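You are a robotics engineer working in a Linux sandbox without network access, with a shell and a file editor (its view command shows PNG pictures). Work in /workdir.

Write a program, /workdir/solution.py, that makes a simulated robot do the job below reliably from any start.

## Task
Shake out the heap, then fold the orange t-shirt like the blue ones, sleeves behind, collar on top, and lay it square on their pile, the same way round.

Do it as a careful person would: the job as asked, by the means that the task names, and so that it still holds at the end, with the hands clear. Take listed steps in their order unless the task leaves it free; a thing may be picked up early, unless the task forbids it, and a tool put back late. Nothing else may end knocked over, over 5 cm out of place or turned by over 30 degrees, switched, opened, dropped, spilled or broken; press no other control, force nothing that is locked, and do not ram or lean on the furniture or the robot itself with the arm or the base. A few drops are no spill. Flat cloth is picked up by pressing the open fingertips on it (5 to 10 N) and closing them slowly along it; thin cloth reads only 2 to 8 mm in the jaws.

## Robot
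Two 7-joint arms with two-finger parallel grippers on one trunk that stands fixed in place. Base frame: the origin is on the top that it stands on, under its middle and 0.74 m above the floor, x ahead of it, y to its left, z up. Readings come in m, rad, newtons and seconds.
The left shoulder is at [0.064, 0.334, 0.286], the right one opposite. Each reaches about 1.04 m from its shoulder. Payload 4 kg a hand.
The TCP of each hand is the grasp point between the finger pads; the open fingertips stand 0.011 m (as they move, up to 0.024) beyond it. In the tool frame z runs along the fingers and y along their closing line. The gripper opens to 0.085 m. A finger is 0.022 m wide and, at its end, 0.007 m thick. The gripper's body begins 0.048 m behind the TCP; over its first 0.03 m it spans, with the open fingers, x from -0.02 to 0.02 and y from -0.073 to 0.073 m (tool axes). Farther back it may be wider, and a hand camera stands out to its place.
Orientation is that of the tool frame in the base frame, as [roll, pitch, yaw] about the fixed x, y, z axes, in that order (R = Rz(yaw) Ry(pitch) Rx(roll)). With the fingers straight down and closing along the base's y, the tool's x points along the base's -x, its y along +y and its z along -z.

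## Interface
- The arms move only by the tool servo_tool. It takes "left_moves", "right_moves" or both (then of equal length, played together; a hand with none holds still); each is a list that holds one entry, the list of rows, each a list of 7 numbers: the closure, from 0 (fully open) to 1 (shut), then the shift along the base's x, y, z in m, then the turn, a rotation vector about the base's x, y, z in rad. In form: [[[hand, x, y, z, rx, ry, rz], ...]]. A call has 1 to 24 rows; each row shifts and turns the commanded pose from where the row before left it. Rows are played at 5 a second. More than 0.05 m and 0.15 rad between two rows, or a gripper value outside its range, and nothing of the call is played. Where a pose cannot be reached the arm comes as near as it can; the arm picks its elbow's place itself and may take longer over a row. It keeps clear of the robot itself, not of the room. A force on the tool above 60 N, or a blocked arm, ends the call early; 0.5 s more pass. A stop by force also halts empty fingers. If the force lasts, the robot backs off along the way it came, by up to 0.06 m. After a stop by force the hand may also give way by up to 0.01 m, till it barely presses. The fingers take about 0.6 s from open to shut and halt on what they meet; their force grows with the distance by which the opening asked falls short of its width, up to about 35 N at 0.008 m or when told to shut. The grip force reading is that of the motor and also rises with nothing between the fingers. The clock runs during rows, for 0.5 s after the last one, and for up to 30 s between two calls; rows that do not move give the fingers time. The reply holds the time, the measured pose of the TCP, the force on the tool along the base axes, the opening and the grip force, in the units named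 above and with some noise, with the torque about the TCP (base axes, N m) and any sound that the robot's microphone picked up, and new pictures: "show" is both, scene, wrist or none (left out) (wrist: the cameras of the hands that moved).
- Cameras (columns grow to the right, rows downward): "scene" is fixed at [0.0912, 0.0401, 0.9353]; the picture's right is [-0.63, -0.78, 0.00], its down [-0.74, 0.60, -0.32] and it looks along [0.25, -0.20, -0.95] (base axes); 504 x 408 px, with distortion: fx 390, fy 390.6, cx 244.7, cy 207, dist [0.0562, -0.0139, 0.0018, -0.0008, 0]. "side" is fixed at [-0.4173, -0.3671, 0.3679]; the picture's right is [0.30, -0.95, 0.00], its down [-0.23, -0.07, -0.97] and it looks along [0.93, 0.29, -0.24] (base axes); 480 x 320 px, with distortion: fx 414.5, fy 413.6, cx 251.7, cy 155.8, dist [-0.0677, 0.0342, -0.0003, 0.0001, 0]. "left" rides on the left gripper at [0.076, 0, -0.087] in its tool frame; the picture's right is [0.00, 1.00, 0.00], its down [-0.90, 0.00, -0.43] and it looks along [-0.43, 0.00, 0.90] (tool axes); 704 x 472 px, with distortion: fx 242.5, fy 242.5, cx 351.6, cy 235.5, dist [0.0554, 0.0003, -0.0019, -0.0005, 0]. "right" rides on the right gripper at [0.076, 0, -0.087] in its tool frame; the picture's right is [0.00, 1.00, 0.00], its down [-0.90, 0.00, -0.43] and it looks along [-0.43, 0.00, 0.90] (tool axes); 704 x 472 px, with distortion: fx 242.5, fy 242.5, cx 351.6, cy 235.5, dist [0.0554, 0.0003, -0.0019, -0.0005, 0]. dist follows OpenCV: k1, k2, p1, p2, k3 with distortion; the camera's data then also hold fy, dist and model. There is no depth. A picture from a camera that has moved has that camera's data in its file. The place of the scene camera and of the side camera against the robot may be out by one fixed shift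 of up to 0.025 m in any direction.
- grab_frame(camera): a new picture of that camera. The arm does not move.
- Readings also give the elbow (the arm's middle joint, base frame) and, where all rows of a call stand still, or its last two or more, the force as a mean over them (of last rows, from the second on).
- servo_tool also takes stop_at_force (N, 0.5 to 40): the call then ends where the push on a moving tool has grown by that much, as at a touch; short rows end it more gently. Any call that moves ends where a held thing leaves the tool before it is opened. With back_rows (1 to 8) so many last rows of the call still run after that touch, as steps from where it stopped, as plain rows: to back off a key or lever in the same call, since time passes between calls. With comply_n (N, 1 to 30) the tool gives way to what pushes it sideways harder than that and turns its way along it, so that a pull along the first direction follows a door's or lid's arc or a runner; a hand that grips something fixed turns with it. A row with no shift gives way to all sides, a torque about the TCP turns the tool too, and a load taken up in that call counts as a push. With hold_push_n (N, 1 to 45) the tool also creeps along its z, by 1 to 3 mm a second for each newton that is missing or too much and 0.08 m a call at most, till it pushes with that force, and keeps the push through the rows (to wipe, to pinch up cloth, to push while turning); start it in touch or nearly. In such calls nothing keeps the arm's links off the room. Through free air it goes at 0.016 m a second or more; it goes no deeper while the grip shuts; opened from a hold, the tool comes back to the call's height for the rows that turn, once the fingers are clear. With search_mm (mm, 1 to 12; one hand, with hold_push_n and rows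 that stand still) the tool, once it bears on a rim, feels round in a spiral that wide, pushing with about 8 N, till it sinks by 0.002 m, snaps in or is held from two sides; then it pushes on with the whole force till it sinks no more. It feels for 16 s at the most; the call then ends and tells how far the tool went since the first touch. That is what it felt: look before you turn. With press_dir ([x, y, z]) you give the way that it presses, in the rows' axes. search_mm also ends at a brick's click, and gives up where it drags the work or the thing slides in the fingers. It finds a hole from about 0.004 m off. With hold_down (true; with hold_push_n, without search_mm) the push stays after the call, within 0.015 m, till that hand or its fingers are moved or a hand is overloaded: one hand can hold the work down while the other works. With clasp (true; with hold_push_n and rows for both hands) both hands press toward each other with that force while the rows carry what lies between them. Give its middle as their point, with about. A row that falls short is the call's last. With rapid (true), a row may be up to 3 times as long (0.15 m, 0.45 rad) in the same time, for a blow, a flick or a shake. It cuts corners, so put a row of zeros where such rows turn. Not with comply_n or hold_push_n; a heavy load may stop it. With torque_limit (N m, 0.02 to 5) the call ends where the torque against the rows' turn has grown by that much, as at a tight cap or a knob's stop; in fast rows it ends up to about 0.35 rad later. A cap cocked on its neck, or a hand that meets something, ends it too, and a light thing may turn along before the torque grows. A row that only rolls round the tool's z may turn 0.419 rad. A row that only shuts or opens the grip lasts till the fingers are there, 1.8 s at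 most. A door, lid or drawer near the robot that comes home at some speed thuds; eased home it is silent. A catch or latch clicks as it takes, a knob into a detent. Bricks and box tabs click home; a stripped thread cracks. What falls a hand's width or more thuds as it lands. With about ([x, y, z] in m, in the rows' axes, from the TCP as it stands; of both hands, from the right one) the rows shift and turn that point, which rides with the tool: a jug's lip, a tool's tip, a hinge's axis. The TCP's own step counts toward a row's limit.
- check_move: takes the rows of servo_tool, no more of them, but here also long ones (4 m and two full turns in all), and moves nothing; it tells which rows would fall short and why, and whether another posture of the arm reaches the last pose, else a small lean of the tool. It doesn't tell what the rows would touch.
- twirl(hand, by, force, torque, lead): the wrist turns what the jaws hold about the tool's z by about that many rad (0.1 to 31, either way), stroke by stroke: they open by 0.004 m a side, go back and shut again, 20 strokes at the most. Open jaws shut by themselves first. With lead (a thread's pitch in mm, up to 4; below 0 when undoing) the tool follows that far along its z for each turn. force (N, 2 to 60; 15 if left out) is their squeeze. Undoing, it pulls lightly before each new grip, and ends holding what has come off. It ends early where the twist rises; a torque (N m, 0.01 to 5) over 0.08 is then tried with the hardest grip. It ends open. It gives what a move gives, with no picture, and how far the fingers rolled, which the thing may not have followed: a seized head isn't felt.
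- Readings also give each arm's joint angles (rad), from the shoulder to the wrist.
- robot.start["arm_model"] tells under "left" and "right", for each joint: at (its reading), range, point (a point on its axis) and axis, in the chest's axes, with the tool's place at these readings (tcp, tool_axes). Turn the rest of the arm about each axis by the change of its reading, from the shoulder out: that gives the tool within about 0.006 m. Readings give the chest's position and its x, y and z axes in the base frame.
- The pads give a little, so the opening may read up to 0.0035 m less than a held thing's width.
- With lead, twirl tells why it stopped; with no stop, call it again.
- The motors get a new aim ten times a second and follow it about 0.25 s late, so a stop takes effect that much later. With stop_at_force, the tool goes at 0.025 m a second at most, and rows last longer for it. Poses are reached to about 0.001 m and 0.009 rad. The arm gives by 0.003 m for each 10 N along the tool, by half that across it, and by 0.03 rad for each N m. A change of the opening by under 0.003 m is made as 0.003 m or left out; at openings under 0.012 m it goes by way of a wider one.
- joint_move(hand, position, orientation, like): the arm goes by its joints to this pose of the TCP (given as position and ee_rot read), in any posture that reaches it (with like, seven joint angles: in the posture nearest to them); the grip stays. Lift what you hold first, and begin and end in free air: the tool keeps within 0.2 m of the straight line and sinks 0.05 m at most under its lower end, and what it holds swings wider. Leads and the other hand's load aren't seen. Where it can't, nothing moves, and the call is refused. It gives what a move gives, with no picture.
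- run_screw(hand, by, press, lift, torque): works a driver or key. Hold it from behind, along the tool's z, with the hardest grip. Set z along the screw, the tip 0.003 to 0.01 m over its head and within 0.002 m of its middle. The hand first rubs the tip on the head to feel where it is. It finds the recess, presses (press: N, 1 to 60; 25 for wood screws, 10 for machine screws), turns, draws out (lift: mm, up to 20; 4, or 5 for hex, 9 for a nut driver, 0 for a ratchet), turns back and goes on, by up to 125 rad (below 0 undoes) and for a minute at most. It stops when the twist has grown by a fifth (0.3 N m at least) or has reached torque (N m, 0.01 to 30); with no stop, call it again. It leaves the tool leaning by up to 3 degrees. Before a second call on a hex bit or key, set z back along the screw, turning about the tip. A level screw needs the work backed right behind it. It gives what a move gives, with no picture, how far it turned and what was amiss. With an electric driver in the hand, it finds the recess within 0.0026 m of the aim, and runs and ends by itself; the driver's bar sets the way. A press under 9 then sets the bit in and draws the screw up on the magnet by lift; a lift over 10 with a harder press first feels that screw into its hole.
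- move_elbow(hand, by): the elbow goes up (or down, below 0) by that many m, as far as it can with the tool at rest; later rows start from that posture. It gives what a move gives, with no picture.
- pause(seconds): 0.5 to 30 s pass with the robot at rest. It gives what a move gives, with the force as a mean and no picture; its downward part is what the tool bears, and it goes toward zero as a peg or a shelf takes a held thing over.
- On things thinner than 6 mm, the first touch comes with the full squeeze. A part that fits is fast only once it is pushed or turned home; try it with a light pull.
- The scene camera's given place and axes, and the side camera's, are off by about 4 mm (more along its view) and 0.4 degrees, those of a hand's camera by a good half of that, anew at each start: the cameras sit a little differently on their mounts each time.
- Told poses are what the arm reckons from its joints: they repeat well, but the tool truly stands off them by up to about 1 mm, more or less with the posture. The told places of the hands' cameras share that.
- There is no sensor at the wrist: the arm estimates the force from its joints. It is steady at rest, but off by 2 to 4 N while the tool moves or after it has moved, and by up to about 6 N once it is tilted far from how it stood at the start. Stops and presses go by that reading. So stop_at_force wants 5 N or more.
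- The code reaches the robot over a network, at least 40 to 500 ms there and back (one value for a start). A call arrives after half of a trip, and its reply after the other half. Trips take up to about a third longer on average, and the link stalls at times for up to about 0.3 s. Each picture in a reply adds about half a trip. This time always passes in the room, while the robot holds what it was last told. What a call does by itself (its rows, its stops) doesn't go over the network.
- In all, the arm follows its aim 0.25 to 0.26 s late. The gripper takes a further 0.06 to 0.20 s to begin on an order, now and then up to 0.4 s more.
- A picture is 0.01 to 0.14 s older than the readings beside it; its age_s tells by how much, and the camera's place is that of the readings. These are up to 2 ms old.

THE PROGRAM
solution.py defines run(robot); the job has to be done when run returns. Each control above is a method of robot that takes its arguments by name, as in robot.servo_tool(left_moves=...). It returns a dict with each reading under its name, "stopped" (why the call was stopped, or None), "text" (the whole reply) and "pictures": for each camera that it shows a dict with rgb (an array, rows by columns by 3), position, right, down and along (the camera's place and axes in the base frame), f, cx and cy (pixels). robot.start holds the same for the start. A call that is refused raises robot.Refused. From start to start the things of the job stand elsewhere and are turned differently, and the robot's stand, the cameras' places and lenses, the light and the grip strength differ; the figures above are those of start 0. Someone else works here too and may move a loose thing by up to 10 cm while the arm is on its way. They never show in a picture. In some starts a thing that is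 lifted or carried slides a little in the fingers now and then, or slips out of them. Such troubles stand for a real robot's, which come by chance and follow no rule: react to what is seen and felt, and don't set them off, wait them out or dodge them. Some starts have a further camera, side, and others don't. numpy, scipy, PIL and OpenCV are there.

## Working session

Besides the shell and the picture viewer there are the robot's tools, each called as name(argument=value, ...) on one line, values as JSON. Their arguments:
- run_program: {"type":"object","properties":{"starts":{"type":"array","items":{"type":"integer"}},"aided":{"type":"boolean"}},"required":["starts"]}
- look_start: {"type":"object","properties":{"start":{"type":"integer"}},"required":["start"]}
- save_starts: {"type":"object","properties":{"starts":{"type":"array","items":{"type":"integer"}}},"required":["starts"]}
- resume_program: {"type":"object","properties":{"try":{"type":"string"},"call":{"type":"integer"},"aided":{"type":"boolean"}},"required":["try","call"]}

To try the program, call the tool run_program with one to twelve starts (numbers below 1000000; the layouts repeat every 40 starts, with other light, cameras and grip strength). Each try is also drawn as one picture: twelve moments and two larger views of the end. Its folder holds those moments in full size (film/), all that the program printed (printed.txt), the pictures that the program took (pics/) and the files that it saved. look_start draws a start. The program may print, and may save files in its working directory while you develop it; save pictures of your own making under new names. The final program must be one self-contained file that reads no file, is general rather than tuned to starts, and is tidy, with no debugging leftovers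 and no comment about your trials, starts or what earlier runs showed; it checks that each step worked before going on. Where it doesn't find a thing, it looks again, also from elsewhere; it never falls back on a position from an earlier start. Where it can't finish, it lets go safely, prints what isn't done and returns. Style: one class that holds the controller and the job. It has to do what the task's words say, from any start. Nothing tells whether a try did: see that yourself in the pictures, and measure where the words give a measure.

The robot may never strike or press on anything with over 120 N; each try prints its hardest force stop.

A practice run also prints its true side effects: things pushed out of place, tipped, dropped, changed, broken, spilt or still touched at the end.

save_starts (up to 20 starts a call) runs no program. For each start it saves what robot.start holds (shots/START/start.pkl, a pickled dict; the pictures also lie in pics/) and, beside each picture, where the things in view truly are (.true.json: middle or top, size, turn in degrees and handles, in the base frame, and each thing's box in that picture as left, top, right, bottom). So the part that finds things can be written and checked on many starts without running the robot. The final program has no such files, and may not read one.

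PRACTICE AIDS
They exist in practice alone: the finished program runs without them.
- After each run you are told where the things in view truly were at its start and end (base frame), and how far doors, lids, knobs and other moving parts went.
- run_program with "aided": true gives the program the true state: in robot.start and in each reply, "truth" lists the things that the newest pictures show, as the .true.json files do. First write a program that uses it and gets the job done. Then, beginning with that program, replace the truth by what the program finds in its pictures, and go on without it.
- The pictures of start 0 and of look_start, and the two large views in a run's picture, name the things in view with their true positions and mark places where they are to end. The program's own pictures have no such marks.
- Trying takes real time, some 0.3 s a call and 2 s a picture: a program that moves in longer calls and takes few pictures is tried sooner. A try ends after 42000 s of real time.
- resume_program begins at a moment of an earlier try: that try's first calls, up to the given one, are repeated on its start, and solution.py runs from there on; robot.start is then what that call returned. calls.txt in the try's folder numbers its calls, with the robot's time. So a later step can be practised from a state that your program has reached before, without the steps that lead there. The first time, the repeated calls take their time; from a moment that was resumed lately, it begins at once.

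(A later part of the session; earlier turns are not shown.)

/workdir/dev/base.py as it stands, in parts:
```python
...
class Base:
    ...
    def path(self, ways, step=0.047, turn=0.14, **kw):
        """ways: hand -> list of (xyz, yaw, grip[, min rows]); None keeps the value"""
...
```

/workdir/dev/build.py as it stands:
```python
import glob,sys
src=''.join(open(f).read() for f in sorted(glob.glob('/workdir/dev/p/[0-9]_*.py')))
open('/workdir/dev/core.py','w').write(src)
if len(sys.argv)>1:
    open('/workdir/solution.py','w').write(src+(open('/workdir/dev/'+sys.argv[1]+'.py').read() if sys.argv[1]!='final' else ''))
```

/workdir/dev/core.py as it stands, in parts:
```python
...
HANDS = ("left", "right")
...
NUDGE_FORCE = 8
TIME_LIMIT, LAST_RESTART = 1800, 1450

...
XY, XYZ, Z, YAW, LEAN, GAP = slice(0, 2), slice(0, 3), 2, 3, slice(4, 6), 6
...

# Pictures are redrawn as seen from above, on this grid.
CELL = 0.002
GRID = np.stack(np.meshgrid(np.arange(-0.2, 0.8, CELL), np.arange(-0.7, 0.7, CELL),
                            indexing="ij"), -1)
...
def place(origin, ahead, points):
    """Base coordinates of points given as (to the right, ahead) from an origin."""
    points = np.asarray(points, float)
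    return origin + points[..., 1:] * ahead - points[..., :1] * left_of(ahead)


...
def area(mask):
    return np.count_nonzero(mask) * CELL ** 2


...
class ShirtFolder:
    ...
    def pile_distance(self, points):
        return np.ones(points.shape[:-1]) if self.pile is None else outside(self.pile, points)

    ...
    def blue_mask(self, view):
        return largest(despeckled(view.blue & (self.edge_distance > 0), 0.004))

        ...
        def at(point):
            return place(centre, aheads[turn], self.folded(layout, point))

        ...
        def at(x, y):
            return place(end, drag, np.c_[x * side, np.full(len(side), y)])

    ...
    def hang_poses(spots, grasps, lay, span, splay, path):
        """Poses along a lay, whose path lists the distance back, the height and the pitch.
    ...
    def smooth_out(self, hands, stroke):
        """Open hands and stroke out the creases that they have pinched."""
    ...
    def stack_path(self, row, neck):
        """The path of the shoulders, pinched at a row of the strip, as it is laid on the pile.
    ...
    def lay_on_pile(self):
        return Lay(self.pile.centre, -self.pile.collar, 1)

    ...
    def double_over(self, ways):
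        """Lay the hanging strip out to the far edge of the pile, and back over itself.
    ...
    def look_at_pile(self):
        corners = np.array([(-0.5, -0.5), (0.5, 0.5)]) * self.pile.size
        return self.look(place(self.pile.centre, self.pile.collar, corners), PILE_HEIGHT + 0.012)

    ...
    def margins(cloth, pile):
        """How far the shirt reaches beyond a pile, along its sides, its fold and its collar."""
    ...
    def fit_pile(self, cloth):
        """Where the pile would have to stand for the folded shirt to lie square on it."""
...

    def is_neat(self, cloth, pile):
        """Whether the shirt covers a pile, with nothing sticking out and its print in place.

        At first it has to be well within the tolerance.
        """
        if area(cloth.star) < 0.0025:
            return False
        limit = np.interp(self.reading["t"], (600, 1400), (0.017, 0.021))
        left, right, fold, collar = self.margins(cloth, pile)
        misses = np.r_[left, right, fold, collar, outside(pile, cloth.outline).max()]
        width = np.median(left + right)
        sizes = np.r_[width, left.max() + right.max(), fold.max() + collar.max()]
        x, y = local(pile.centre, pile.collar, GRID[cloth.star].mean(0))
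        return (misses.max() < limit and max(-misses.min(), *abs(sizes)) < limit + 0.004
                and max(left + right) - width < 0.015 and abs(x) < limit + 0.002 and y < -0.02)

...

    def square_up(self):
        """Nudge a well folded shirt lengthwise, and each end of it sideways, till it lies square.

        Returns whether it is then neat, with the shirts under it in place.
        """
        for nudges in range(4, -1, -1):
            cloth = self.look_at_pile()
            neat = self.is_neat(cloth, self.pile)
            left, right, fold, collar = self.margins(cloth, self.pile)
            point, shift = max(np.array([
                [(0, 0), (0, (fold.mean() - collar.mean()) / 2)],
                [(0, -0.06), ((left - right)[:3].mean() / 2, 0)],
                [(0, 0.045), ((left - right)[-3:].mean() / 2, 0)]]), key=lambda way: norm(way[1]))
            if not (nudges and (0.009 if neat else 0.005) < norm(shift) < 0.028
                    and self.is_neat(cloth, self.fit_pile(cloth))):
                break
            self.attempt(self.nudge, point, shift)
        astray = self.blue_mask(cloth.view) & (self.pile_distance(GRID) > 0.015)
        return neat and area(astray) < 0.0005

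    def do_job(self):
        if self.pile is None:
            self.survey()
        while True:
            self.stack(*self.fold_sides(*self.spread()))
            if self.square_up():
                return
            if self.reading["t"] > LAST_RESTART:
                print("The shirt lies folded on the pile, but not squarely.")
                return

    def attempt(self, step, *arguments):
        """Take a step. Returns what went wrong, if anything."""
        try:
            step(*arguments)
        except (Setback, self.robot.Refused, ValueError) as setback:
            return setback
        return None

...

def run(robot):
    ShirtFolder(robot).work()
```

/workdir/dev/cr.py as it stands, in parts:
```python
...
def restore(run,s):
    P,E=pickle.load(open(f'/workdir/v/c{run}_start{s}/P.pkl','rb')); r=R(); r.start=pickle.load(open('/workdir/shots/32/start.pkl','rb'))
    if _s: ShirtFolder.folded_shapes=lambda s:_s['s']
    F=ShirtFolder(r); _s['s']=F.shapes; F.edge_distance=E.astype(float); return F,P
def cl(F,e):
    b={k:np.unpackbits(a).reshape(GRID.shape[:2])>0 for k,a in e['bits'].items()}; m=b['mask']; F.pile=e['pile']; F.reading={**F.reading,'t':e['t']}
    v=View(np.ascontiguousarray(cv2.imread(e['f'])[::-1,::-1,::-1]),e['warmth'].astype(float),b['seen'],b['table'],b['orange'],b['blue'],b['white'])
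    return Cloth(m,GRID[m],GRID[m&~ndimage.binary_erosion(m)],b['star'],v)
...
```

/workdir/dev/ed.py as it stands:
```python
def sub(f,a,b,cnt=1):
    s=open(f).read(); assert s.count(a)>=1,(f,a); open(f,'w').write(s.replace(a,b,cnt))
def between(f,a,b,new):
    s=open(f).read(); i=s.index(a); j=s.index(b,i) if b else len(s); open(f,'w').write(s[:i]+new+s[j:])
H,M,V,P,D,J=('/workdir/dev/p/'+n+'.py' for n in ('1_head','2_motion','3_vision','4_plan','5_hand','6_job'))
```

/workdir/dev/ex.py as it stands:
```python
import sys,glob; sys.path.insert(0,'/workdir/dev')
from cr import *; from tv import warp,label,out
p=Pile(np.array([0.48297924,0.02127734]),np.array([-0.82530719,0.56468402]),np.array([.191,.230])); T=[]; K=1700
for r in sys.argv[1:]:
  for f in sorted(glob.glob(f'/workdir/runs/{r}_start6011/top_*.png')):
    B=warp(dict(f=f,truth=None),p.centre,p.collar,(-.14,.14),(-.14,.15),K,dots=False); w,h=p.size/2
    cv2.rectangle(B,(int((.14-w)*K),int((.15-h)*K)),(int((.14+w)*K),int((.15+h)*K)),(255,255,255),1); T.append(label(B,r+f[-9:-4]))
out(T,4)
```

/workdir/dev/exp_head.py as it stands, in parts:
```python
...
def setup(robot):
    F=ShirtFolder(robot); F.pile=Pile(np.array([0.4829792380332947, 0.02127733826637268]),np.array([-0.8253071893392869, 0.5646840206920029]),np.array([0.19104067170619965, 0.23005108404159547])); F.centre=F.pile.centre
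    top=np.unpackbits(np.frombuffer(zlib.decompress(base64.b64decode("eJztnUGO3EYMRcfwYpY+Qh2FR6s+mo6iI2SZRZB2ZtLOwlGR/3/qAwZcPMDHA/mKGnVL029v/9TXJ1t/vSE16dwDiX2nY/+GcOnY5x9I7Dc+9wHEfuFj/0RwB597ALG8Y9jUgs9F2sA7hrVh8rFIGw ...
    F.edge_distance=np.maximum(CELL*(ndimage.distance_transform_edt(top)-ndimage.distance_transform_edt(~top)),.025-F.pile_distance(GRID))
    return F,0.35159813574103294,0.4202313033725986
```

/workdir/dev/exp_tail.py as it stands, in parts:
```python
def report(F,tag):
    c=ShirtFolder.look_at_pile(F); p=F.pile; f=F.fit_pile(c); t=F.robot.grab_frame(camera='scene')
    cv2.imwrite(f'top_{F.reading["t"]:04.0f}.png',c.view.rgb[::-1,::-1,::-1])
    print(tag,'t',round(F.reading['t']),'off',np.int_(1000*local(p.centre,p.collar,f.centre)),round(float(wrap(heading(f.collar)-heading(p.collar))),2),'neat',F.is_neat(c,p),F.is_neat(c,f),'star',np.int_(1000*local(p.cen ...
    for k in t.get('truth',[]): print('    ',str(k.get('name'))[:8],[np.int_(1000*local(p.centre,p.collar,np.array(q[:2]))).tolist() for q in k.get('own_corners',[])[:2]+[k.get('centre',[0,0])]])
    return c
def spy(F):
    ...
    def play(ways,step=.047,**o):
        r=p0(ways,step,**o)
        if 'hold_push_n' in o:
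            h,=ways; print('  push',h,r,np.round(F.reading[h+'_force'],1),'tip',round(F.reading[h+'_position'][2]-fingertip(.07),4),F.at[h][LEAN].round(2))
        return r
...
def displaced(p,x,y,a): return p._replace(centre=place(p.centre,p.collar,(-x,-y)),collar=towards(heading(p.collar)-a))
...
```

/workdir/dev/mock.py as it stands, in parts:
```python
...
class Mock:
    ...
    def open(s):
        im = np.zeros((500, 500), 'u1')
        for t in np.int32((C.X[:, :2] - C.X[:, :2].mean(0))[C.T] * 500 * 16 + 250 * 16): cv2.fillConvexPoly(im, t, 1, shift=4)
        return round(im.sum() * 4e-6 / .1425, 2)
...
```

```bash
cd /workdir/dev; python3 - <<'E'
s=open('exp_tail.py').read()
s=s[:s.index('def run(robot):')]+'''def run(robot):
    F,row,neck=setup(robot); spy(F); p=F.pile
    span=norm(F.at['left'][XY]-F.at['right'][XY])
    F.pile=displaced(p,-.016,-.014,0)
    F.double_over(F.hang_poses(dict.fromkeys(HANDS),F.at,F.lay_on_pile(),span,None,F.stack_path(row,neck)))
    F.smooth_out(HANDS,.065*F.pile.collar); F.pile=p
    n0=F.nudge
    def nudge(a,b): print('nudge',a,np.int_(1000*b)); return n0(a,b)
    F.nudge=nudge
    print('result',F.square_up())
'''
s=s.replace("""    for k in t.get""","""    print('    ',*[np.int_(1000*m) for m in F.margins(c,p)])
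    for k in t.get""").replace("if 'hold_push_n' in o:","if 'hold_push_n' in o and r:")
open('exp_tail.py','w').write(s)
E
cat core.py exp_head.py exp_tail.py > ../solution.py; python3 -c "import ast;ast.parse(open('../solution.py').read())"; sleep 20; cat /tmp/m3.txt | tail -5; cut -c1-200 ../runs/mock_start3/log.txt | tail -n +42 | grep -v joint_move | tail -40
```

```text
   overhang left 0.001 hand at [-0.038  0.021] m17_overrawl.png
   overhang right -0.008 hand at [-0.021  0.323] m19_overrawr.png
[167s 64 #72] looked heap l [0.36, 0.5, 0.33] F[0.2, 1.3, -0.2] w0.085 r [0.136, -0.002, 0.463] F[-0.4, -0.5, -0.8] w0.085
   truth {'own_corners': [[0.03, 0.211, 0.006], [0.096, 0.2, 0.006], [0.144, -0.136, 0.018], [0.147, -0.073, 0.002]], 'neck': [0.161, -0.166, 0.012], 'lies_open': 0.51, 'top_z': 0.029} area 0.073 star
   strip [0.084 0.21 ] -75.9 1.0 [-0.094 -0.018] [0.107 0.413] [np.float64(0.173), np.float64(0.178), np.float64(0.164), np.float64(0.192), np.float64(0.194)]
   plan 20.6 (0.6s) [[0.24, -0.114], [0.1, -0.149]] {'l': [0.24, -0.11, 0.03, 0.22, 0.23, 0.05], 'r': [0.1, -0.15, 0.03, 0.54, 0.21, 0.12]} 
   strip [0.084 0.21 ] -75.9 1.0 [-0.094 -0.018] [0.107 0.413] [np.float64(0.173), np.float64(0.178), np.float64(0.164), np.float64(0.192), np.float64(0.194)]
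   pile [0.437 0.063] 116.9 [0.199 0.244] True
[198s 65 #82] looked end l [0.139, 0.007, 0.463] F[0.0, -0.1, -0.9] w0.085 r [0.36, -0.5, 0.33] F[-0.0, -0.3, 0.7] w0.085
   truth {'own_corners': [[0.03, 0.211, 0.006], [0.096, 0.2, 0.006], [0.144, -0.136, 0.018], [0.147, -0.073, 0.002]], 'neck': [0.161, -0.166, 0.012], 'lies_open': 0.51, 'top_z': 0.029} area 0.072 star
  SLIDE 5.2 ([[-0.054, 0.001], [-0.088, 0.419]], ['left', 'right'])
[216s 70 #90] pinched l [0.162, 0.162, 0.026] F[-1.1, -1.9, 7.6] w0.005 r [0.244, -0.127, 0.024] F[-0.4, 1.1, 5.1] w0.005
[232s 73 #96] looked end l [0.2, 0.022, 0.463] F[0.3, -0.3, 0.3] w0.085 r [0.36, -0.5, 0.33] F[-0.7, 0.3, 0.9] w0.085
   truth {'own_corners': [[0.094, 0.227, 0.004], [0.165, 0.216, 0.006], [0.239, -0.113, 0.019], [0.221, -0.055, 0.002]], 'neck': [0.239, -0.132, 0.002], 'lies_open': 0.51, 'top_z': 0.027} area 0.075 s
   fold edge -1 [0.1   0.099 0.097 0.097 0.097 0.097 0.099 0.098] other [0.08  0.083 0.085 0.09  0.092 0.097 0.101 0.104] pile 0.021
   strip [0.148 0.227] -74.0 1.0 [-0.102 -0.018] [0.102 0.406] [np.float64(0.176), np.float64(0.18), np.float64(0.19), np.float64(0.198), np.float64(0.198)]
   plan 0.8 (0.1s) [[0.314, -0.076], [0.167, -0.118]] {'l': [0.32, -0.08, 0.03, 0.38, 0.11, 0.04], 'r': [0.17, -0.12, 0.03, 3.32, 0.12, 0.02]} 
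[251s 77 #104] pinched l [0.317, -0.075, 0.025] F[0.3, 0.7, 8.7] w0.005 r [0.17, -0.118, 0.025] F[0.5, 0.9, 7.1] w0.005
[258s 92 #106] stretched 0.157 -> 0.157 l [0.51, 0.092, 0.454] F[-0.9, -1.1, 1.9] w0.005 r [0.37, 0.021, 0.455] F[0.4, 0.6, -0.2] w0.005
   path {'left': [[0.079, -0.007], [0.079, -0.007], [0.079, -0.144], [0.079, -0.077], [0.079, -0.003], [0.079, 0.042], [0.079, 0.072]], 'right': [[-0.079, -0.007], [-0.079, -0.007], [-0.079, -0.144], 
[258s 94 #108] hang l [0.51, 0.092, 0.454] F[-0.9, -1.1, 1.9] w0.005 r [0.37, 0.021, 0.455] F[0.4, 0.6, -0.2] w0.005
   on pile [[-0.038, 0.024, 0.092], [0.064, 0.085, 0.116], [-0.005, 0.002, 0.452], [-0.001, -0.016, 0.391], [-0.018, -0.032, 0.439]] 0.4695591926574707
[262s 102 #111] mid l [0.564, -0.034, 0.244] F[0.7, -0.2, -1.0] w0.005 r [0.425, -0.105, 0.245] F[0.3, -0.7, 0.1] w0.005
   on pile [[-0.075, 0.016, 0.047], [0.065, 0.047, 0.044], [-0.013, -0.14, 0.243], [-0.01, -0.152, 0.181], [-0.027, -0.177, 0.239]] 0.2606806755065918
   landed [0.037 0.078]
[269s 120 #116] mid l [0.551, -0.041, 0.244] F[1.2, -0.2, 0.6] w0.005 r [0.411, -0.112, 0.245] F[-0.8, 0.8, -0.5] w0.005
   on pile [[-0.088, 0.02, 0.054], [0.044, 0.048, 0.044], [-0.029, -0.141, 0.244], [-0.026, -0.155, 0.182], [-0.043, -0.175, 0.237]] 0.26075220108032227
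   landed [0.015 0.06 ]
```

resume_program(try="016_start6011", call=166, aided=true)

```text
start 6011: the program ran to its end; ended at 479 s after 55 calls; force stops 0; side effects: none; picture: runs/020_start6011/film.png
truly, at the start (base frame, m): orange t-shirt middle [0.191, -0.182, 0.027], its own corners (two of the hem, then the upper outer ends) [[0.197, -0.173, 0.001], [0.145, -0.201, 0.001], [0.11, -0.218, 0.002], [0.273, -0.141, 0.001]], the middle of its top edge [0.085, -0.167, 0.003], 24% lying open; folded blue t-shirt middle [0.48, 0.025, 0.031], turned 56.0 degrees; folded blue t-shirt middle [0.48, 0.027, 0.01], turned 53.0 degrees
truly, at the end (base frame, m): orange t-shirt middle [0.488, 0.025, 0.055], its own corners (two of the hem, then the upper outer ends) [[0.397, 0.017, 0.045], [0.447, 0.123, 0.046], [0.468, 0.05, 0.058], [0.438, 0.021, 0.063]], the middle of its top edge [0.399, 0.079, 0.043], 28% lying open; folded blue t-shirt middle [0.48, 0.024, 0.031], turned 56.0 degrees; folded blue t-shirt middle [0.48, 0.027, 0.01], turned 53.0 degrees
landed [-62 100] [np.float64(0.259), np.float64(0.259)]
landed [-83  89] [np.float64(0.259), np.float64(0.259)]
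look t 399 off [15 11] -0.02 neat False True star [ 19 -38]
     [-13 -14 -17 -18 -18 -17 -20] [12 12 11 12 11 13 10] [-20 -17 -15 -16 -17] [4 7]
     orange t [[-40, 71], [63, 87], [12, 0]]
     folded b [[1, 4]]
     folded b [[3, 5]]
nudge [0.    0.045] [-15   0]
look t 422 off [ 9 10] 0.02 neat True True star [ 12 -36]
     [-10 -10 -11  -7  -5  -2  -3] [10 11 11 12 11 13 10] [-20 -17 -15 -16 -17] [1 5]
     orange t [[-51, 69], [62, 88], [7, 0]]
     folded b [[1, 4]]
     folded b [[3, 5]]
nudge [ 0.   -0.06] [-11   0]
look t 448 off [7 9] 0.0 neat True True star [  5 -39]
     [-6 -6 -6 -4 -2  0 -2] [ 7 10  9 10 11 13 10] [-20 -17 -15 -15 -16] [0 2]
     orange t [[-51, 69], [63, 87], [5, 0]]
     folded b [[0, 3]]
     folded b [[3, 5]]
nudge [0. 0.] [ 0 -9]
look t 478 off [7 6] 0.0 neat True True star [  6 -46]
     [-6 -6 -6 -4 -2 -1 -2] [ 7  9  9 11 12 13 11] [-18 -14 -11 -11 -13] [-1 -2]
     orange t [[-52, 68], [63, 87], [5, -2]]
     folded b [[0, 3]]
     folded b [[3, 5]]
result True
```

```bash
cd /workdir/dev; cat ../runs/020_start6011/printed.txt; python3 ex.py 020; tail -3 /tmp/m3.txt;  cut -c1-160 ../runs/mock_start3/log.txt | grep -v joint_move | tail -12
```

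```text
landed [-62 100] [np.float64(0.259), np.float64(0.259)]
landed [-83  89] [np.float64(0.259), np.float64(0.259)]
look t 399 off [15 11] -0.02 neat False True star [ 19 -38]
     [-13 -14 -17 -18 -18 -17 -20] [12 12 11 12 11 13 10] [-20 -17 -15 -16 -17] [4 7]
     orange t [[-40, 71], [63, 87], [12, 0]]
     folded b [[1, 4]]
     folded b [[3, 5]]
nudge [0.    0.045] [-15   0]
look t 422 off [ 9 10] 0.02 neat True True star [ 12 -36]
     [-10 -10 -11  -7  -5  -2  -3] [10 11 11 12 11 13 10] [-20 -17 -15 -16 -17] [1 5]
     orange t [[-51, 69], [62, 88], [7, 0]]
     folded b [[1, 4]]
     folded b [[3, 5]]
nudge [ 0.   -0.06] [-11   0]
look t 448 off [7 9] 0.0 neat True True star [  5 -39]
     [-6 -6 -6 -4 -2  0 -2] [ 7 10  9 10 11 13 10] [-20 -17 -15 -15 -16] [0 2]
     orange t [[-51, 69], [63, 87], [5, 0]]
     folded b [[0, 3]]
     folded b [[3, 5]]
nudge [0. 0.] [ 0 -9]
look t 478 off [7 6] 0.0 neat True True star [  6 -46]
     [-6 -6 -6 -4 -2 -1 -2] [ 7  9  9 11 12 13 11] [-18 -14 -11 -11 -13] [-1 -2]
     orange t [[-52, 68], [63, 87], [5, -2]]
     folded b [[0, 3]]
     folded b [[3, 5]]
result True
nudge [[0.0, 0.0], [0.0, -0.015]] None
   plan 0.0 (0.0s) [[0.5, 0.027]] {'l': [0.5, 0.03, 0.07, 0.47, 0.0, 0.0]} 
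nudge [[0.0, -0.06], [0.015, 0.0]] None
   plan 0.0 (0.0s) [[0.381, 0.085]] {'l': [0.38, 0.08, 0.07, -2.67, -0.0, -0.0]} 
nudge [[0.0, 0.045], [-0.015, 0.0]] None
[356s 148 #151] looked end l [0.433, 0.063, 0.463] F[0.4, -0.8, -0.5] w0.085 r [0.36, -0.5, 0.33] F[0.6, -0.2, 0.5] w0.085
   truth {'own_corners': [[0.341, 0.034, 0.039], [0.458, 0.127, 0.044], [0.435, 0.211, 0.018], [0.397, 0.103, 0.069]], 'neck': [0.36, 0.166, 0.019], 'lies_open'
   on pile [[-0.099, 0.018, 0.039], [0.048, 0.048, 0.044], [0.065, 0.133, 0.018], [-0.018, 0.054, 0.069], [-0.022, 0.127, 0.019]] 0.07290470600128174
STACK BAD [[-0.119, -0.112, 0.114, 0.131], [-0.119, -0.112, 0.131, 0.144]]
[356s 148 #151] end l [0.433, 0.063, 0.463] F[0.4, -0.8, -0.5] w0.085 r [0.36, -0.5, 0.33] F[0.6, -0.2, 0.5] w0.085

mingap 0.015633050325586276 t 356.7000000000126 real 148.30099987983704
```

View /workdir/v/a.png

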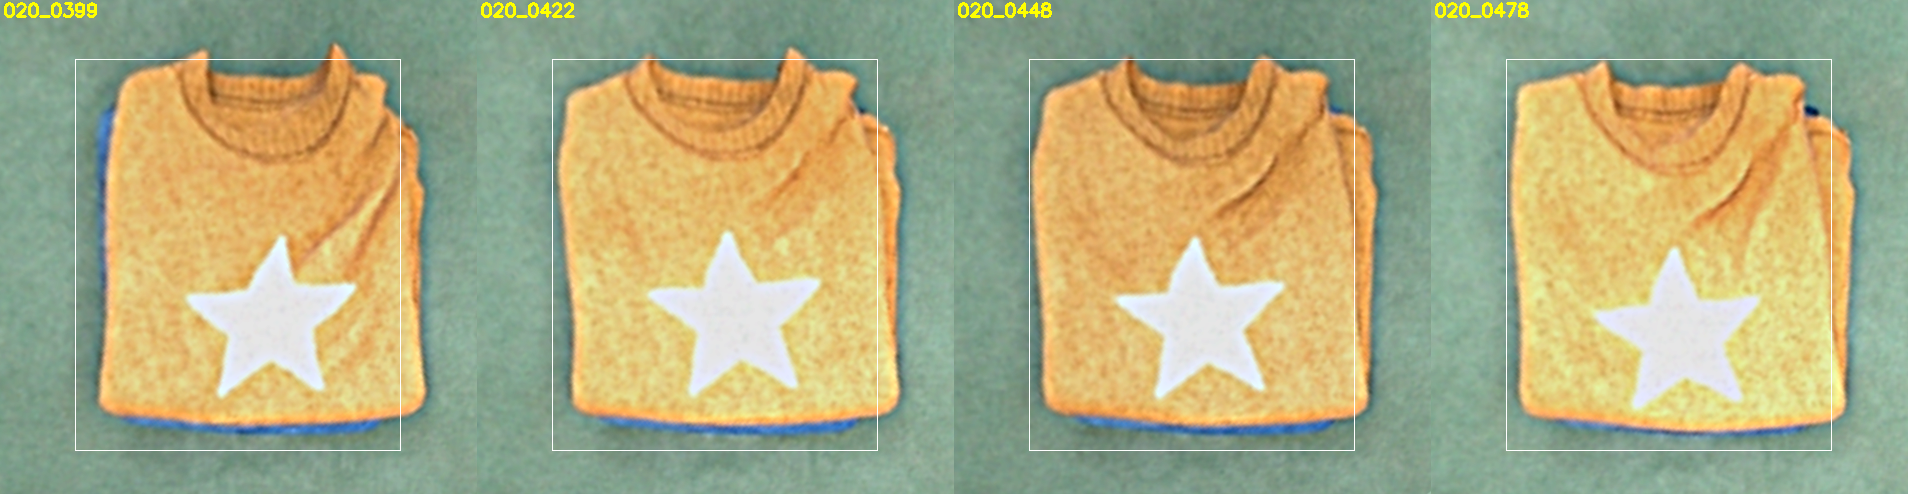

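```bash
cd /workdir/dev; python3 - <<'E'
from ed import *
sub(J,'''    def is_neat(self, cloth, pile):
        """Whether the shirt covers a pile, with nothing sticking out and its print in place.

        At first it has to be well within the tolerance.
        """
''','''    def is_neat(self, cloth, pile, limit):
        """Whether the shirt covers a pile, with nothing sticking out and its print in place."""
''')
sub(J,'''        limit = np.interp(self.reading["t"], (600, 1400), (0.017, 0.021))
''','')
between(J,'    def square_up(self):','    def do_job(self):','''    def square_up(self):
        """Nudge a well folded shirt that lies off the pile, lengthwise or at one end sideways.

        Returns whether it is then neat, with the shirts under it in place. While there is
        time for another go, it has to be well within the tolerance.
        """
        limit = np.interp(self.reading["t"], (600, 1400), (TIGHT, LOOSE))
        for nudges in (3, 2, 1, 0):
            cloth = self.look_at_pile()
            left, right, fold, collar = self.margins(cloth, self.pile)
            point, shift = max(np.array([
                [(0, 0), (0, (fold.mean() - collar.mean()) / 2)],
                [(0, -0.06), ((left - right)[:3].mean() / 2, 0)],
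                [(0, 0.045), ((left - right)[-3:].mean() / 2, 0)]]), key=lambda way: norm(way[1]))
            helps = 0.005 < norm(shift) < 0.028 and self.is_neat(cloth, self.fit_pile(cloth), limit)
            if not (nudges and helps) or self.is_neat(cloth, self.pile, TIGHT):
                break
            self.attempt(self.nudge, point, shift)
        astray = self.blue_mask(cloth.view) & (self.pile_distance(GRID) > 0.015)
        return self.is_neat(cloth, self.pile, limit) and area(astray) < 0.0005

''')
sub(H,'TIME_LIMIT, LAST_RESTART = 1800, 1450','TIME_LIMIT, LAST_RESTART = 2000, 1650')
sub(H,'''
# Pictures are redrawn''','''
# How far the folded shirt may be seen to reach beyond the pile, at best and at worst.
TIGHT, LOOSE = 0.017, 0.021

# Pictures are redrawn''')
E
python3 build.py; python3 build.py final; cat c2.py; python3 c2.py 016 6003:0:1240
```

```text
"""c2.py run start [t0 t1]: all looks of a clean run, with the pinch places that followed"""
from cr import *; from tv import warp,label,out
T=[]
for spec in sys.argv[2].split(','):
  s,t0,t1=(spec.split(':')+['0','9999'])[:3] if ':' not in spec else spec.split(':')
  F,P=restore(sys.argv[1],s); K=430
  for i,e in enumerate(P):
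    if 'f' not in e or not float(t0)<=e['t']<=float(t1): continue
    if i+1<len(P) and P[i+1]['tag']=='look' and e['tag']=='look' and P[i+1]['t']-e['t']<14: continue
    c=cl(F,e); o=np.array([.27,0.]) if e['pile'].centre[1]<.2 else np.array([.3,.1]); a=np.array([1.,0]); im=warp(e,o,a,(-.4,.4),(-.3,.33),K,dots=False)
    for k in itertools.takewhile(lambda k:k['tag']=='hover',P[i+1:]):
        u=local(o,a,k['pose'][XY]); cv2.circle(im,(int((u[0]+.4)*K),int((.33-u[1])*K)),5,(0,0,255) if k['cam']=='left' else (255,0,0),2)
    T.append(label(im,f"{s} {e['t']:.0f} {area(c.mask):.3f}"))
out(T,5)
```

View /workdir/v/a.png

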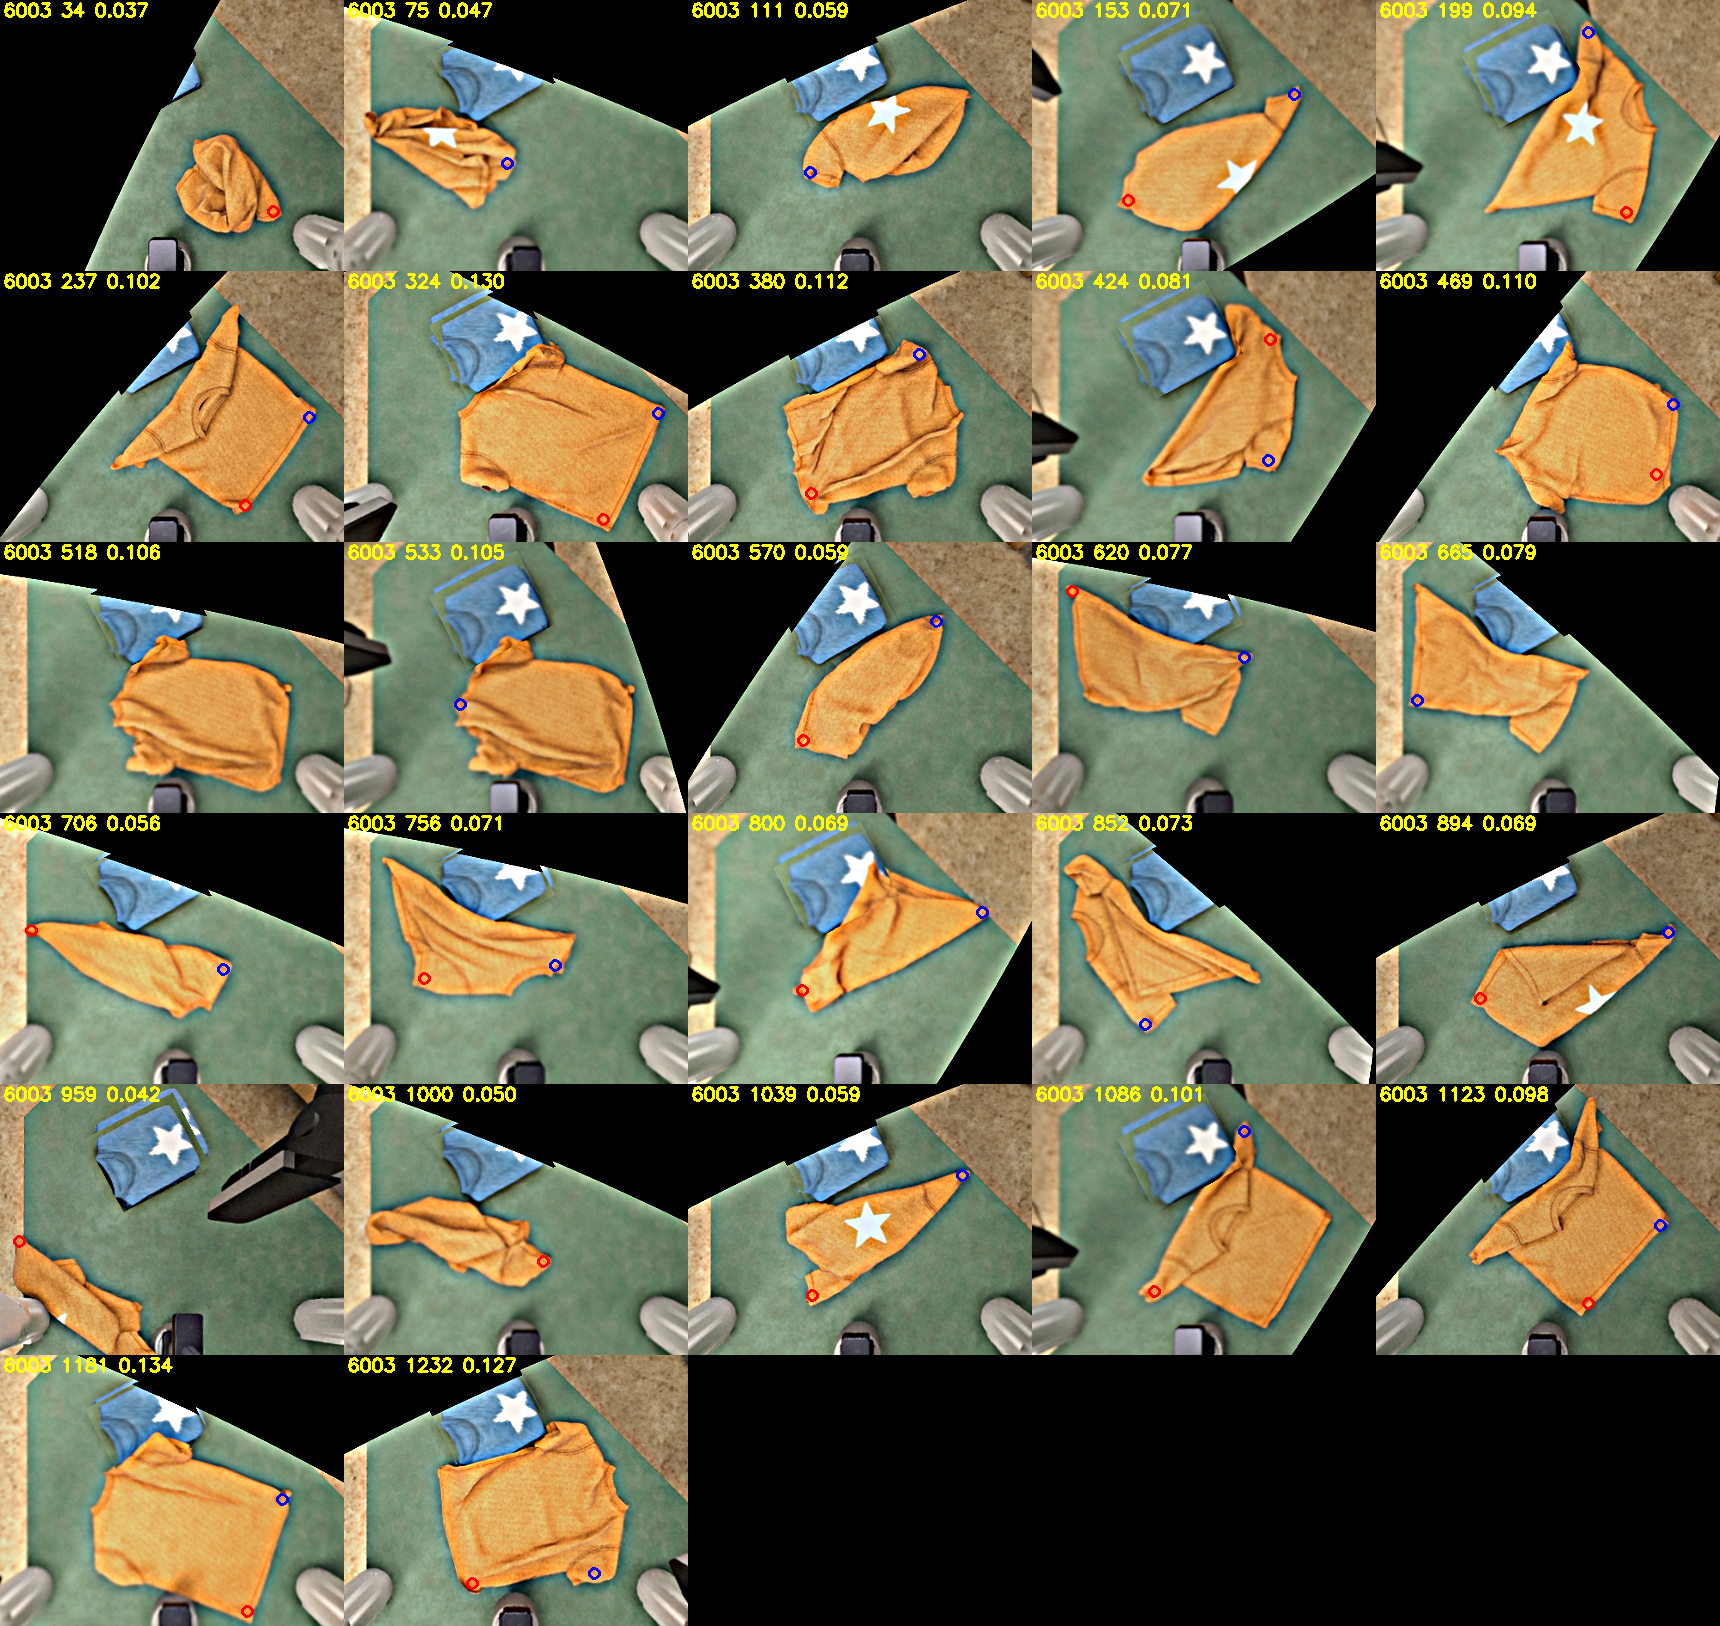

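```bash
cd /workdir/dev; python3 - <<'E'
import ast,re,builtins,symtable
s=open('../solution.py').read(); t=ast.parse(s)
print(len(s.splitlines()),'lines; long:',[i+1 for i,l in enumerate(s.splitlines()) if len(l)>100])
names=[n.name for n in ast.walk(t) if isinstance(n,(ast.FunctionDef,ast.ClassDef))]+[x.id for n in t.body if isinstance(n,ast.Assign) for y in n.targets for x in ast.walk(y) if isinstance(x,ast.Name)]
print('unused',[n for n in names if len(re.findall(r'\b'+n+r'\b',s))<2])
G={}; exec(s,G)
def walk(st):
    for y in st.get_symbols():
        if y.is_global() and y.is_referenced() and y.get_name() not in G and not hasattr(builtins,y.get_name()): print('undefined',y.get_name())
    for c in st.get_children(): walk(c)
walk(symtable.symtable(s,'s','exec'))
print('missing attrs',{a for a in re.findall(r'self\.(\w+)',s) if not hasattr(G['ShirtFolder'],a) and not re.search(r'self\.'+a+r' = ',s)})
print(re.findall(r'print\(.*|open\(.*|imwrite.*|truth.*',s))
import sys; sys.path.insert(0,'.')
from cr import *
for k in range(6000,6012):
    F,P=restore('016',k)
    for e in P:
        if e['tag']!='end': continue
        c=cl(F,e); N=[]; F.look_at_pile=lambda:c; F.nudge=lambda a,b:N.append(np.int_(1000*b).tolist())
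        print(k,int(e['t']),F.square_up(),N[:1],end='; ')
E
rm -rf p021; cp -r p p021
```

```text
1892 lines; long: []
unused ['__init__']
undefined hand
undefined lean
undefined x
undefined z
undefined radius
undefined y
undefined start
undefined end
missing attrs set()
['print(cloth)]', 'print(self, cloth):', 'print("The shirt lies folded on the pile, but not squarely.")', 'print(f"The shirt is not neatly folded on the pile: {setback}.")']
6000 683 False []; 6000 1068 True []; 6001 735 True []; 6001 1256 False []; 6002 947 False []; 6002 1311 True []; 6004 1023 False [[13, 0]]; 6004 1532 False [[10, 0]]; 6005 396 False [[0, -16]]; 6005 1076 False []; 6005 1773 True [[0, -16]]; 6006 545 False []; 6006 1111 False []; 6007 548 False []; 6007 1017 True []; 6007 1395 True []; 6008 729 True []; 6009 521 True []; 6010 497 True []; 6011 394 True []; 
```

run_program(starts=[6012,6013,6014,6015,6016,6017,6018,6019,6020,6021,6022,6023], aided=false)

```text
start 6012: the program ran to its end; ended at 441 s after 213 calls; force stops 0; side effects: none; picture: runs/021_start6012/film.png
truly, at the start (base frame, m): orange t-shirt middle [0.16, -0.191, 0.027], its own corners (two of the hem, then the upper outer ends) [[0.15, -0.196, 0.001], [0.209, -0.198, 0.001], [0.249, -0.201, 0.002], [0.068, -0.185, 0.001]], the middle of its top edge [0.244, -0.258, 0.003], 24% lying open; folded blue t-shirt middle [0.449, -0.006, 0.031], turned 50.0 degrees; folded blue t-shirt middle [0.452, -0.001, 0.01], turned 47.0 degrees
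truly, at the end (base frame, m): orange t-shirt middle [0.454, -0.008, 0.056], its own corners (two of the hem, then the upper outer ends) [[0.368, 0.015, 0.053], [0.423, 0.073, 0.051], [0.448, 0.027, 0.047], [0.366, -0.018, 0.051]], the middle of its top edge [0.385, 0.074, 0.043], 26% lying open; folded blue t-shirt middle [0.449, -0.006, 0.031], turned 50.0 degrees; folded blue t-shirt middle [0.452, -0.001, 0.01], turned 47.0 degrees

start 6013: the program ran to its end; ended at 437 s after 194 calls; force stops 0; side effects: none; picture: runs/021_start6013/film.png
truly, at the start (base frame, m): orange t-shirt middle [0.248, -0.122, 0.027], its own corners (two of the hem, then the upper outer ends) [[0.244, -0.132, 0.001], [0.288, -0.093, 0.001], [0.319, -0.067, 0.002], [0.179, -0.182, 0.001]], the middle of its top edge [0.355, -0.111, 0.003], 24% lying open; folded blue t-shirt middle [0.328, 0.241, 0.031], turned 109.0 degrees
truly, at the end (base frame, m): orange t-shirt middle [0.338, 0.246, 0.056], its own corners (two of the hem, then the upper outer ends) [[0.277, 0.213, 0.048], [0.255, 0.249, 0.046], [0.277, 0.249, 0.053], [0.343, 0.166, 0.052]], the middle of its top edge [0.233, 0.207, 0.043], 27% lying open; folded blue t-shirt middle [0.328, 0.241, 0.031], turned 109.0 degrees

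start 6014: the program ran to its end; ended at 715 s after 302 calls; force stops 0; side effects: none; picture: runs/021_start6014/film.png
truly, at the start (base frame, m): orange t-shirt middle [0.184, -0.199, 0.028], its own corners (two of the hem, then the upper outer ends) [[0.234, -0.241, 0.002], [0.243, -0.149, 0.002], [0.227, -0.113, 0.001], [0.191, -0.292, 0.001]], the middle of its top edge [0.102, -0.139, 0.002], 21% lying open; folded blue t-shirt middle [0.513, 0.063, 0.031], turned 42.0 degrees; folded blue t-shirt middle [0.523, 0.07, 0.01], turned 39.0 degrees
truly, at the end (base frame, m): orange t-shirt middle [0.524, 0.052, 0.055], its own corners (two of the hem, then the upper outer ends) [[0.467, 0.095, 0.044], [0.505, 0.117, 0.051], [0.535, 0.101, 0.054], [0.458, 0.043, 0.062]], the middle of its top edge [0.44, 0.146, 0.043], 28% lying open; folded blue t-shirt middle [0.514, 0.063, 0.031], turned 42.0 degrees; folded blue t-shirt middle [0.523, 0.07, 0.01], turned 39.0 degrees

start 6015: the program ran to its end; ended at 1675 s after 795 calls; force stops 0; side effects: none; picture: runs/021_start6015/film.png
truly, at the start (base frame, m): orange t-shirt middle [0.146, -0.095, 0.028], its own corners (two of the hem, then the upper outer ends) [[0.182, -0.149, 0.002], [0.217, -0.064, 0.002], [0.212, -0.024, 0.001], [0.126, -0.186, 0.001]], the middle of its top edge [0.085, -0.013, 0.002], 20% lying open; folded blue t-shirt middle [0.445, 0.095, 0.031], turned 46.0 degrees; folded blue t-shirt middle [0.452, 0.1, 0.01], turned 43.0 degrees
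truly, at the end (base frame, m): orange t-shirt middle [0.471, 0.085, 0.061], its own corners (two of the hem, then the upper outer ends) [[0.403, 0.104, 0.043], [0.422, 0.149, 0.052], [0.436, 0.142, 0.054], [0.42, 0.044, 0.062]], the middle of its top edge [0.365, 0.118, 0.043], 25% lying open; folded blue t-shirt middle [0.458, 0.084, 0.031], turned 60.0 degrees
truly, parts that move: spares box right front ear turns from 90 (shut) to 0 (open) degrees: -0 at the start, -0 to -0 on the way, -0 at the end; spares box right side turns from 90 (shut) to 0 (open) degrees: 0 at the start, 0 to 0 on the way, 0 at the end; spares box right back ear turns from 90 (shut) to 0 (open) degrees: 0 at the start, 0 to 0 on the way, 0 at the end; spares box right lid wing turns from 90 (shut) to 0 (open) degrees: 0 at the start, 0 to 0 on the way, 0 at the end
The shirt lies folded on the pile, but not squarely.

start 6016: the program ran to its end; ended at 2124 s after 894 calls; force stops 0; side effects: none; picture: runs/021_start6016/film.png
truly, at the start (base frame, m): orange t-shirt middle [0.134, -0.14, 0.027], its own corners (two of the hem, then the upper outer ends) [[0.126, -0.133, 0.001], [0.148, -0.188, 0.001], [0.162, -0.225, 0.002], [0.102, -0.054, 0.001]], the middle of its top edge [0.108, -0.244, 0.003], 25% lying open; folded blue t-shirt middle [0.506, 0.071, 0.031], turned 54.0 degrees; folded blue t-shirt middle [0.507, 0.074, 0.01], turned 51.0 degrees
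truly, at the end (base frame, m): orange t-shirt middle [0.524, 0.062, 0.059], its own corners (two of the hem, then the upper outer ends) [[0.429, 0.058, 0.045], [0.469, 0.155, 0.043], [0.529, 0.107, 0.058], [0.492, 0.014, 0.065]], the middle of its top edge [0.461, 0.138, 0.045], 26% lying open; folded blue t-shirt middle [0.509, 0.066, 0.031], turned 56.0 degrees; folded blue t-shirt middle [0.507, 0.073, 0.01], turned 51.0 degrees
The shirt lies folded on the pile, but not squarely.

start 6017: the program ran to its end; ended at 488 s after 191 calls; force stops 0; side effects: none; picture: runs/021_start6017/film.png
truly, at the start (base frame, m): orange t-shirt middle [0.369, 0.035, 0.028], its own corners (two of the hem, then the upper outer ends) [[0.429, 0.008, 0.002], [0.413, 0.098, 0.002], [0.387, 0.129, 0.001], [0.401, -0.053, 0.001]], the middle of its top edge [0.274, 0.07, 0.002], 20% lying open; folded blue t-shirt middle [0.435, 0.353, 0.031], turned 92.0 degrees; folded blue t-shirt middle [0.435, 0.36, 0.01], turned 90.0 degrees
truly, at the end (base frame, m): orange t-shirt middle [0.445, 0.355, 0.056], its own corners (two of the hem, then the upper outer ends) [[0.381, 0.328, 0.046], [0.383, 0.351, 0.048], [0.405, 0.406, 0.05], [0.408, 0.289, 0.051]], the middle of its top edge [0.341, 0.352, 0.043], 27% lying open; folded blue t-shirt middle [0.435, 0.353, 0.031], turned 92.0 degrees

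start 6018: the program ran to its end; ended at 854 s after 371 calls; force stops 0; side effects: none; picture: runs/021_start6018/film.png
truly, at the start (base frame, m): orange t-shirt middle [0.188, -0.19, 0.028], its own corners (two of the hem, then the upper outer ends) [[0.252, -0.177, 0.002], [0.186, -0.113, 0.002], [0.147, -0.103, 0.001], [0.264, -0.243, 0.001]], the middle of its top edge [0.089, -0.217, 0.002], 20% lying open; folded blue t-shirt middle [0.457, -0.018, 0.031], turned 36.0 degrees; folded blue t-shirt middle [0.468, -0.01, 0.01], turned 34.0 degrees
truly, at the end (base frame, m): orange t-shirt middle [0.472, -0.023, 0.059], its own corners (two of the hem, then the upper outer ends) [[0.393, 0.033, 0.045], [0.452, 0.043, 0.043], [0.513, 0.023, 0.062], [0.447, 0.008, 0.061]], the middle of its top edge [0.418, 0.07, 0.043], 25% lying open; folded blue t-shirt middle [0.457, -0.017, 0.031], turned 36.0 degrees; folded blue t-shirt middle [0.468, -0.01, 0.01], turned 34.0 degrees

start 6019: the program ran to its end; ended at 723 s after 303 calls; force stops 0; side effects: none; picture: runs/021_start6019/film.png
truly, at the start (base frame, m): orange t-shirt middle [0.133, -0.149, 0.028], its own corners (two of the hem, then the upper outer ends) [[0.075, -0.117, 0.002], [0.084, -0.209, 0.002], [0.107, -0.242, 0.001], [0.108, -0.059, 0.001]], the middle of its top edge [0.225, -0.193, 0.002], 20% lying open; folded blue t-shirt middle [0.446, 0.06, 0.031], turned 26.0 degrees; folded blue t-shirt middle [0.453, 0.06, 0.01], turned 23.0 degrees
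truly, at the end (base frame, m): orange t-shirt middle [0.452, 0.053, 0.056], its own corners (two of the hem, then the upper outer ends) [[0.381, 0.099, 0.045], [0.449, 0.096, 0.05], [0.427, 0.135, 0.05], [0.369, 0.019, 0.05]], the middle of its top edge [0.375, 0.157, 0.043], 29% lying open; folded blue t-shirt middle [0.448, 0.071, 0.031], turned 27.0 degrees

start 6020: the program ran to its end; ended at 838 s after 367 calls; force stops 0; side effects: none; picture: runs/021_start6020/film.png
truly, at the start (base frame, m): orange t-shirt middle [0.146, -0.165, 0.028], its own corners (two of the hem, then the upper outer ends) [[0.181, -0.221, 0.002], [0.218, -0.137, 0.002], [0.214, -0.097, 0.001], [0.124, -0.256, 0.001]], the middle of its top edge [0.086, -0.083, 0.002], 20% lying open; folded blue t-shirt middle [0.441, 0.029, 0.031], turned 54.0 degrees; folded blue t-shirt middle [0.441, 0.033, 0.01], turned 51.0 degrees
truly, at the end (base frame, m): orange t-shirt middle [0.46, 0.035, 0.059], its own corners (two of the hem, then the upper outer ends) [[0.373, 0.036, 0.043], [0.406, 0.084, 0.043], [0.444, 0.089, 0.064], [0.41, -0.028, 0.043]], the middle of its top edge [0.374, 0.078, 0.043], 24% lying open; folded blue t-shirt middle [0.442, 0.034, 0.031], turned 56.0 degrees; folded blue t-shirt middle [0.441, 0.035, 0.01], turned 52.0 degrees

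start 6021: the program ran to its end; ended at 643 s after 281 calls; force stops 0; side effects: none; picture: runs/021_start6021/film.png
truly, at the start (base frame, m): orange t-shirt middle [0.186, -0.134, 0.027], its own corners (two of the hem, then the upper outer ends) [[0.196, -0.14, 0.001], [0.165, -0.09, 0.001], [0.145, -0.055, 0.002], [0.233, -0.213, 0.001]], the middle of its top edge [0.194, -0.027, 0.003], 25% lying open; folded blue t-shirt middle [0.456, 0.047, 0.031], turned 35.0 degrees; folded blue t-shirt middle [0.468, 0.054, 0.01], turned 33.0 degrees
truly, at the end (base frame, m): orange t-shirt middle [0.471, 0.033, 0.058], its own corners (two of the hem, then the upper outer ends) [[0.377, 0.068, 0.043], [0.442, 0.111, 0.047], [0.491, 0.104, 0.049], [0.433, 0.044, 0.062]], the middle of its top edge [0.432, 0.124, 0.06], 26% lying open; folded blue t-shirt middle [0.456, 0.047, 0.031], turned 35.0 degrees; folded blue t-shirt middle [0.468, 0.054, 0.01], turned 33.0 degrees

start 6022: the program ran to its end; ended at 592 s after 264 calls; force stops 0; side effects: none; picture: runs/021_start6022/film.png
truly, at the start (base frame, m): orange t-shirt middle [0.185, -0.198, 0.028], its own corners (two of the hem, then the upper outer ends) [[0.238, -0.236, 0.002], [0.24, -0.144, 0.002], [0.22, -0.109, 0.001], [0.2, -0.29, 0.001]], the middle of its top edge [0.098, -0.145, 0.002], 20% lying open; folded blue t-shirt middle [0.47, 0.018, 0.031], turned 71.0 degrees; folded blue t-shirt middle [0.476, 0.027, 0.01], turned 68.0 degrees
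truly, at the end (base frame, m): orange t-shirt middle [0.482, 0.018, 0.054], its own corners (two of the hem, then the upper outer ends) [[0.356, -0.043, 0.046], [0.427, 0.039, 0.052], [0.438, 0.055, 0.053], [0.481, 0.041, 0.06]], the middle of its top edge [0.38, 0.057, 0.043], 28% lying open; folded blue t-shirt middle [0.47, 0.018, 0.031], turned 71.0 degrees; folded blue t-shirt middle [0.476, 0.027, 0.01], turned 68.0 degrees

start 6023: the program ran to its end; ended at 382 s after 165 calls; force stops 0; side effects: none; picture: runs/021_start6023/film.png
truly, at the start (base frame, m): orange t-shirt middle [0.167, -0.134, 0.027], its own corners (two of the hem, then the upper outer ends) [[0.164, -0.144, 0.001], [0.202, -0.099, 0.001], [0.228, -0.069, 0.002], [0.107, -0.203, 0.001]], the middle of its top edge [0.271, -0.107, 0.003], 25% lying open; folded blue t-shirt middle [0.491, 0.072, 0.031], turned 54.0 degrees; folded blue t-shirt middle [0.491, 0.075, 0.01], turned 51.0 degrees
truly, at the end (base frame, m): orange t-shirt middle [0.502, 0.045, 0.058], its own corners (two of the hem, then the upper outer ends) [[0.429, 0.029, 0.043], [0.452, 0.077, 0.049], [0.492, 0.132, 0.043], [0.44, 0.042, 0.052]], the middle of its top edge [0.406, 0.117, 0.045], 27% lying open; folded blue t-shirt middle [0.491, 0.072, 0.031], turned 53.0 degrees; folded blue t-shirt middle [0.491, 0.075, 0.01], turned 51.0 degrees
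truly, parts that move: spares box right front ear turns from 90 (shut) to 0 (open) degrees: -0 at the start, -0 to -0 on the way, -0 at the end; spares box right side turns from 90 (shut) to 0 (open) degrees: 0 at the start, 0 to 0 on the way, 0 at the end; spares box right back ear turns from 90 (shut) to 0 (open) degrees: 0 at the start, 0 to 0 on the way, 0 at the end; spares box right lid wing turns from 90 (shut) to 0 (open) degrees: 0 at the start, 0 to 0 on the way, 0 at the end
```

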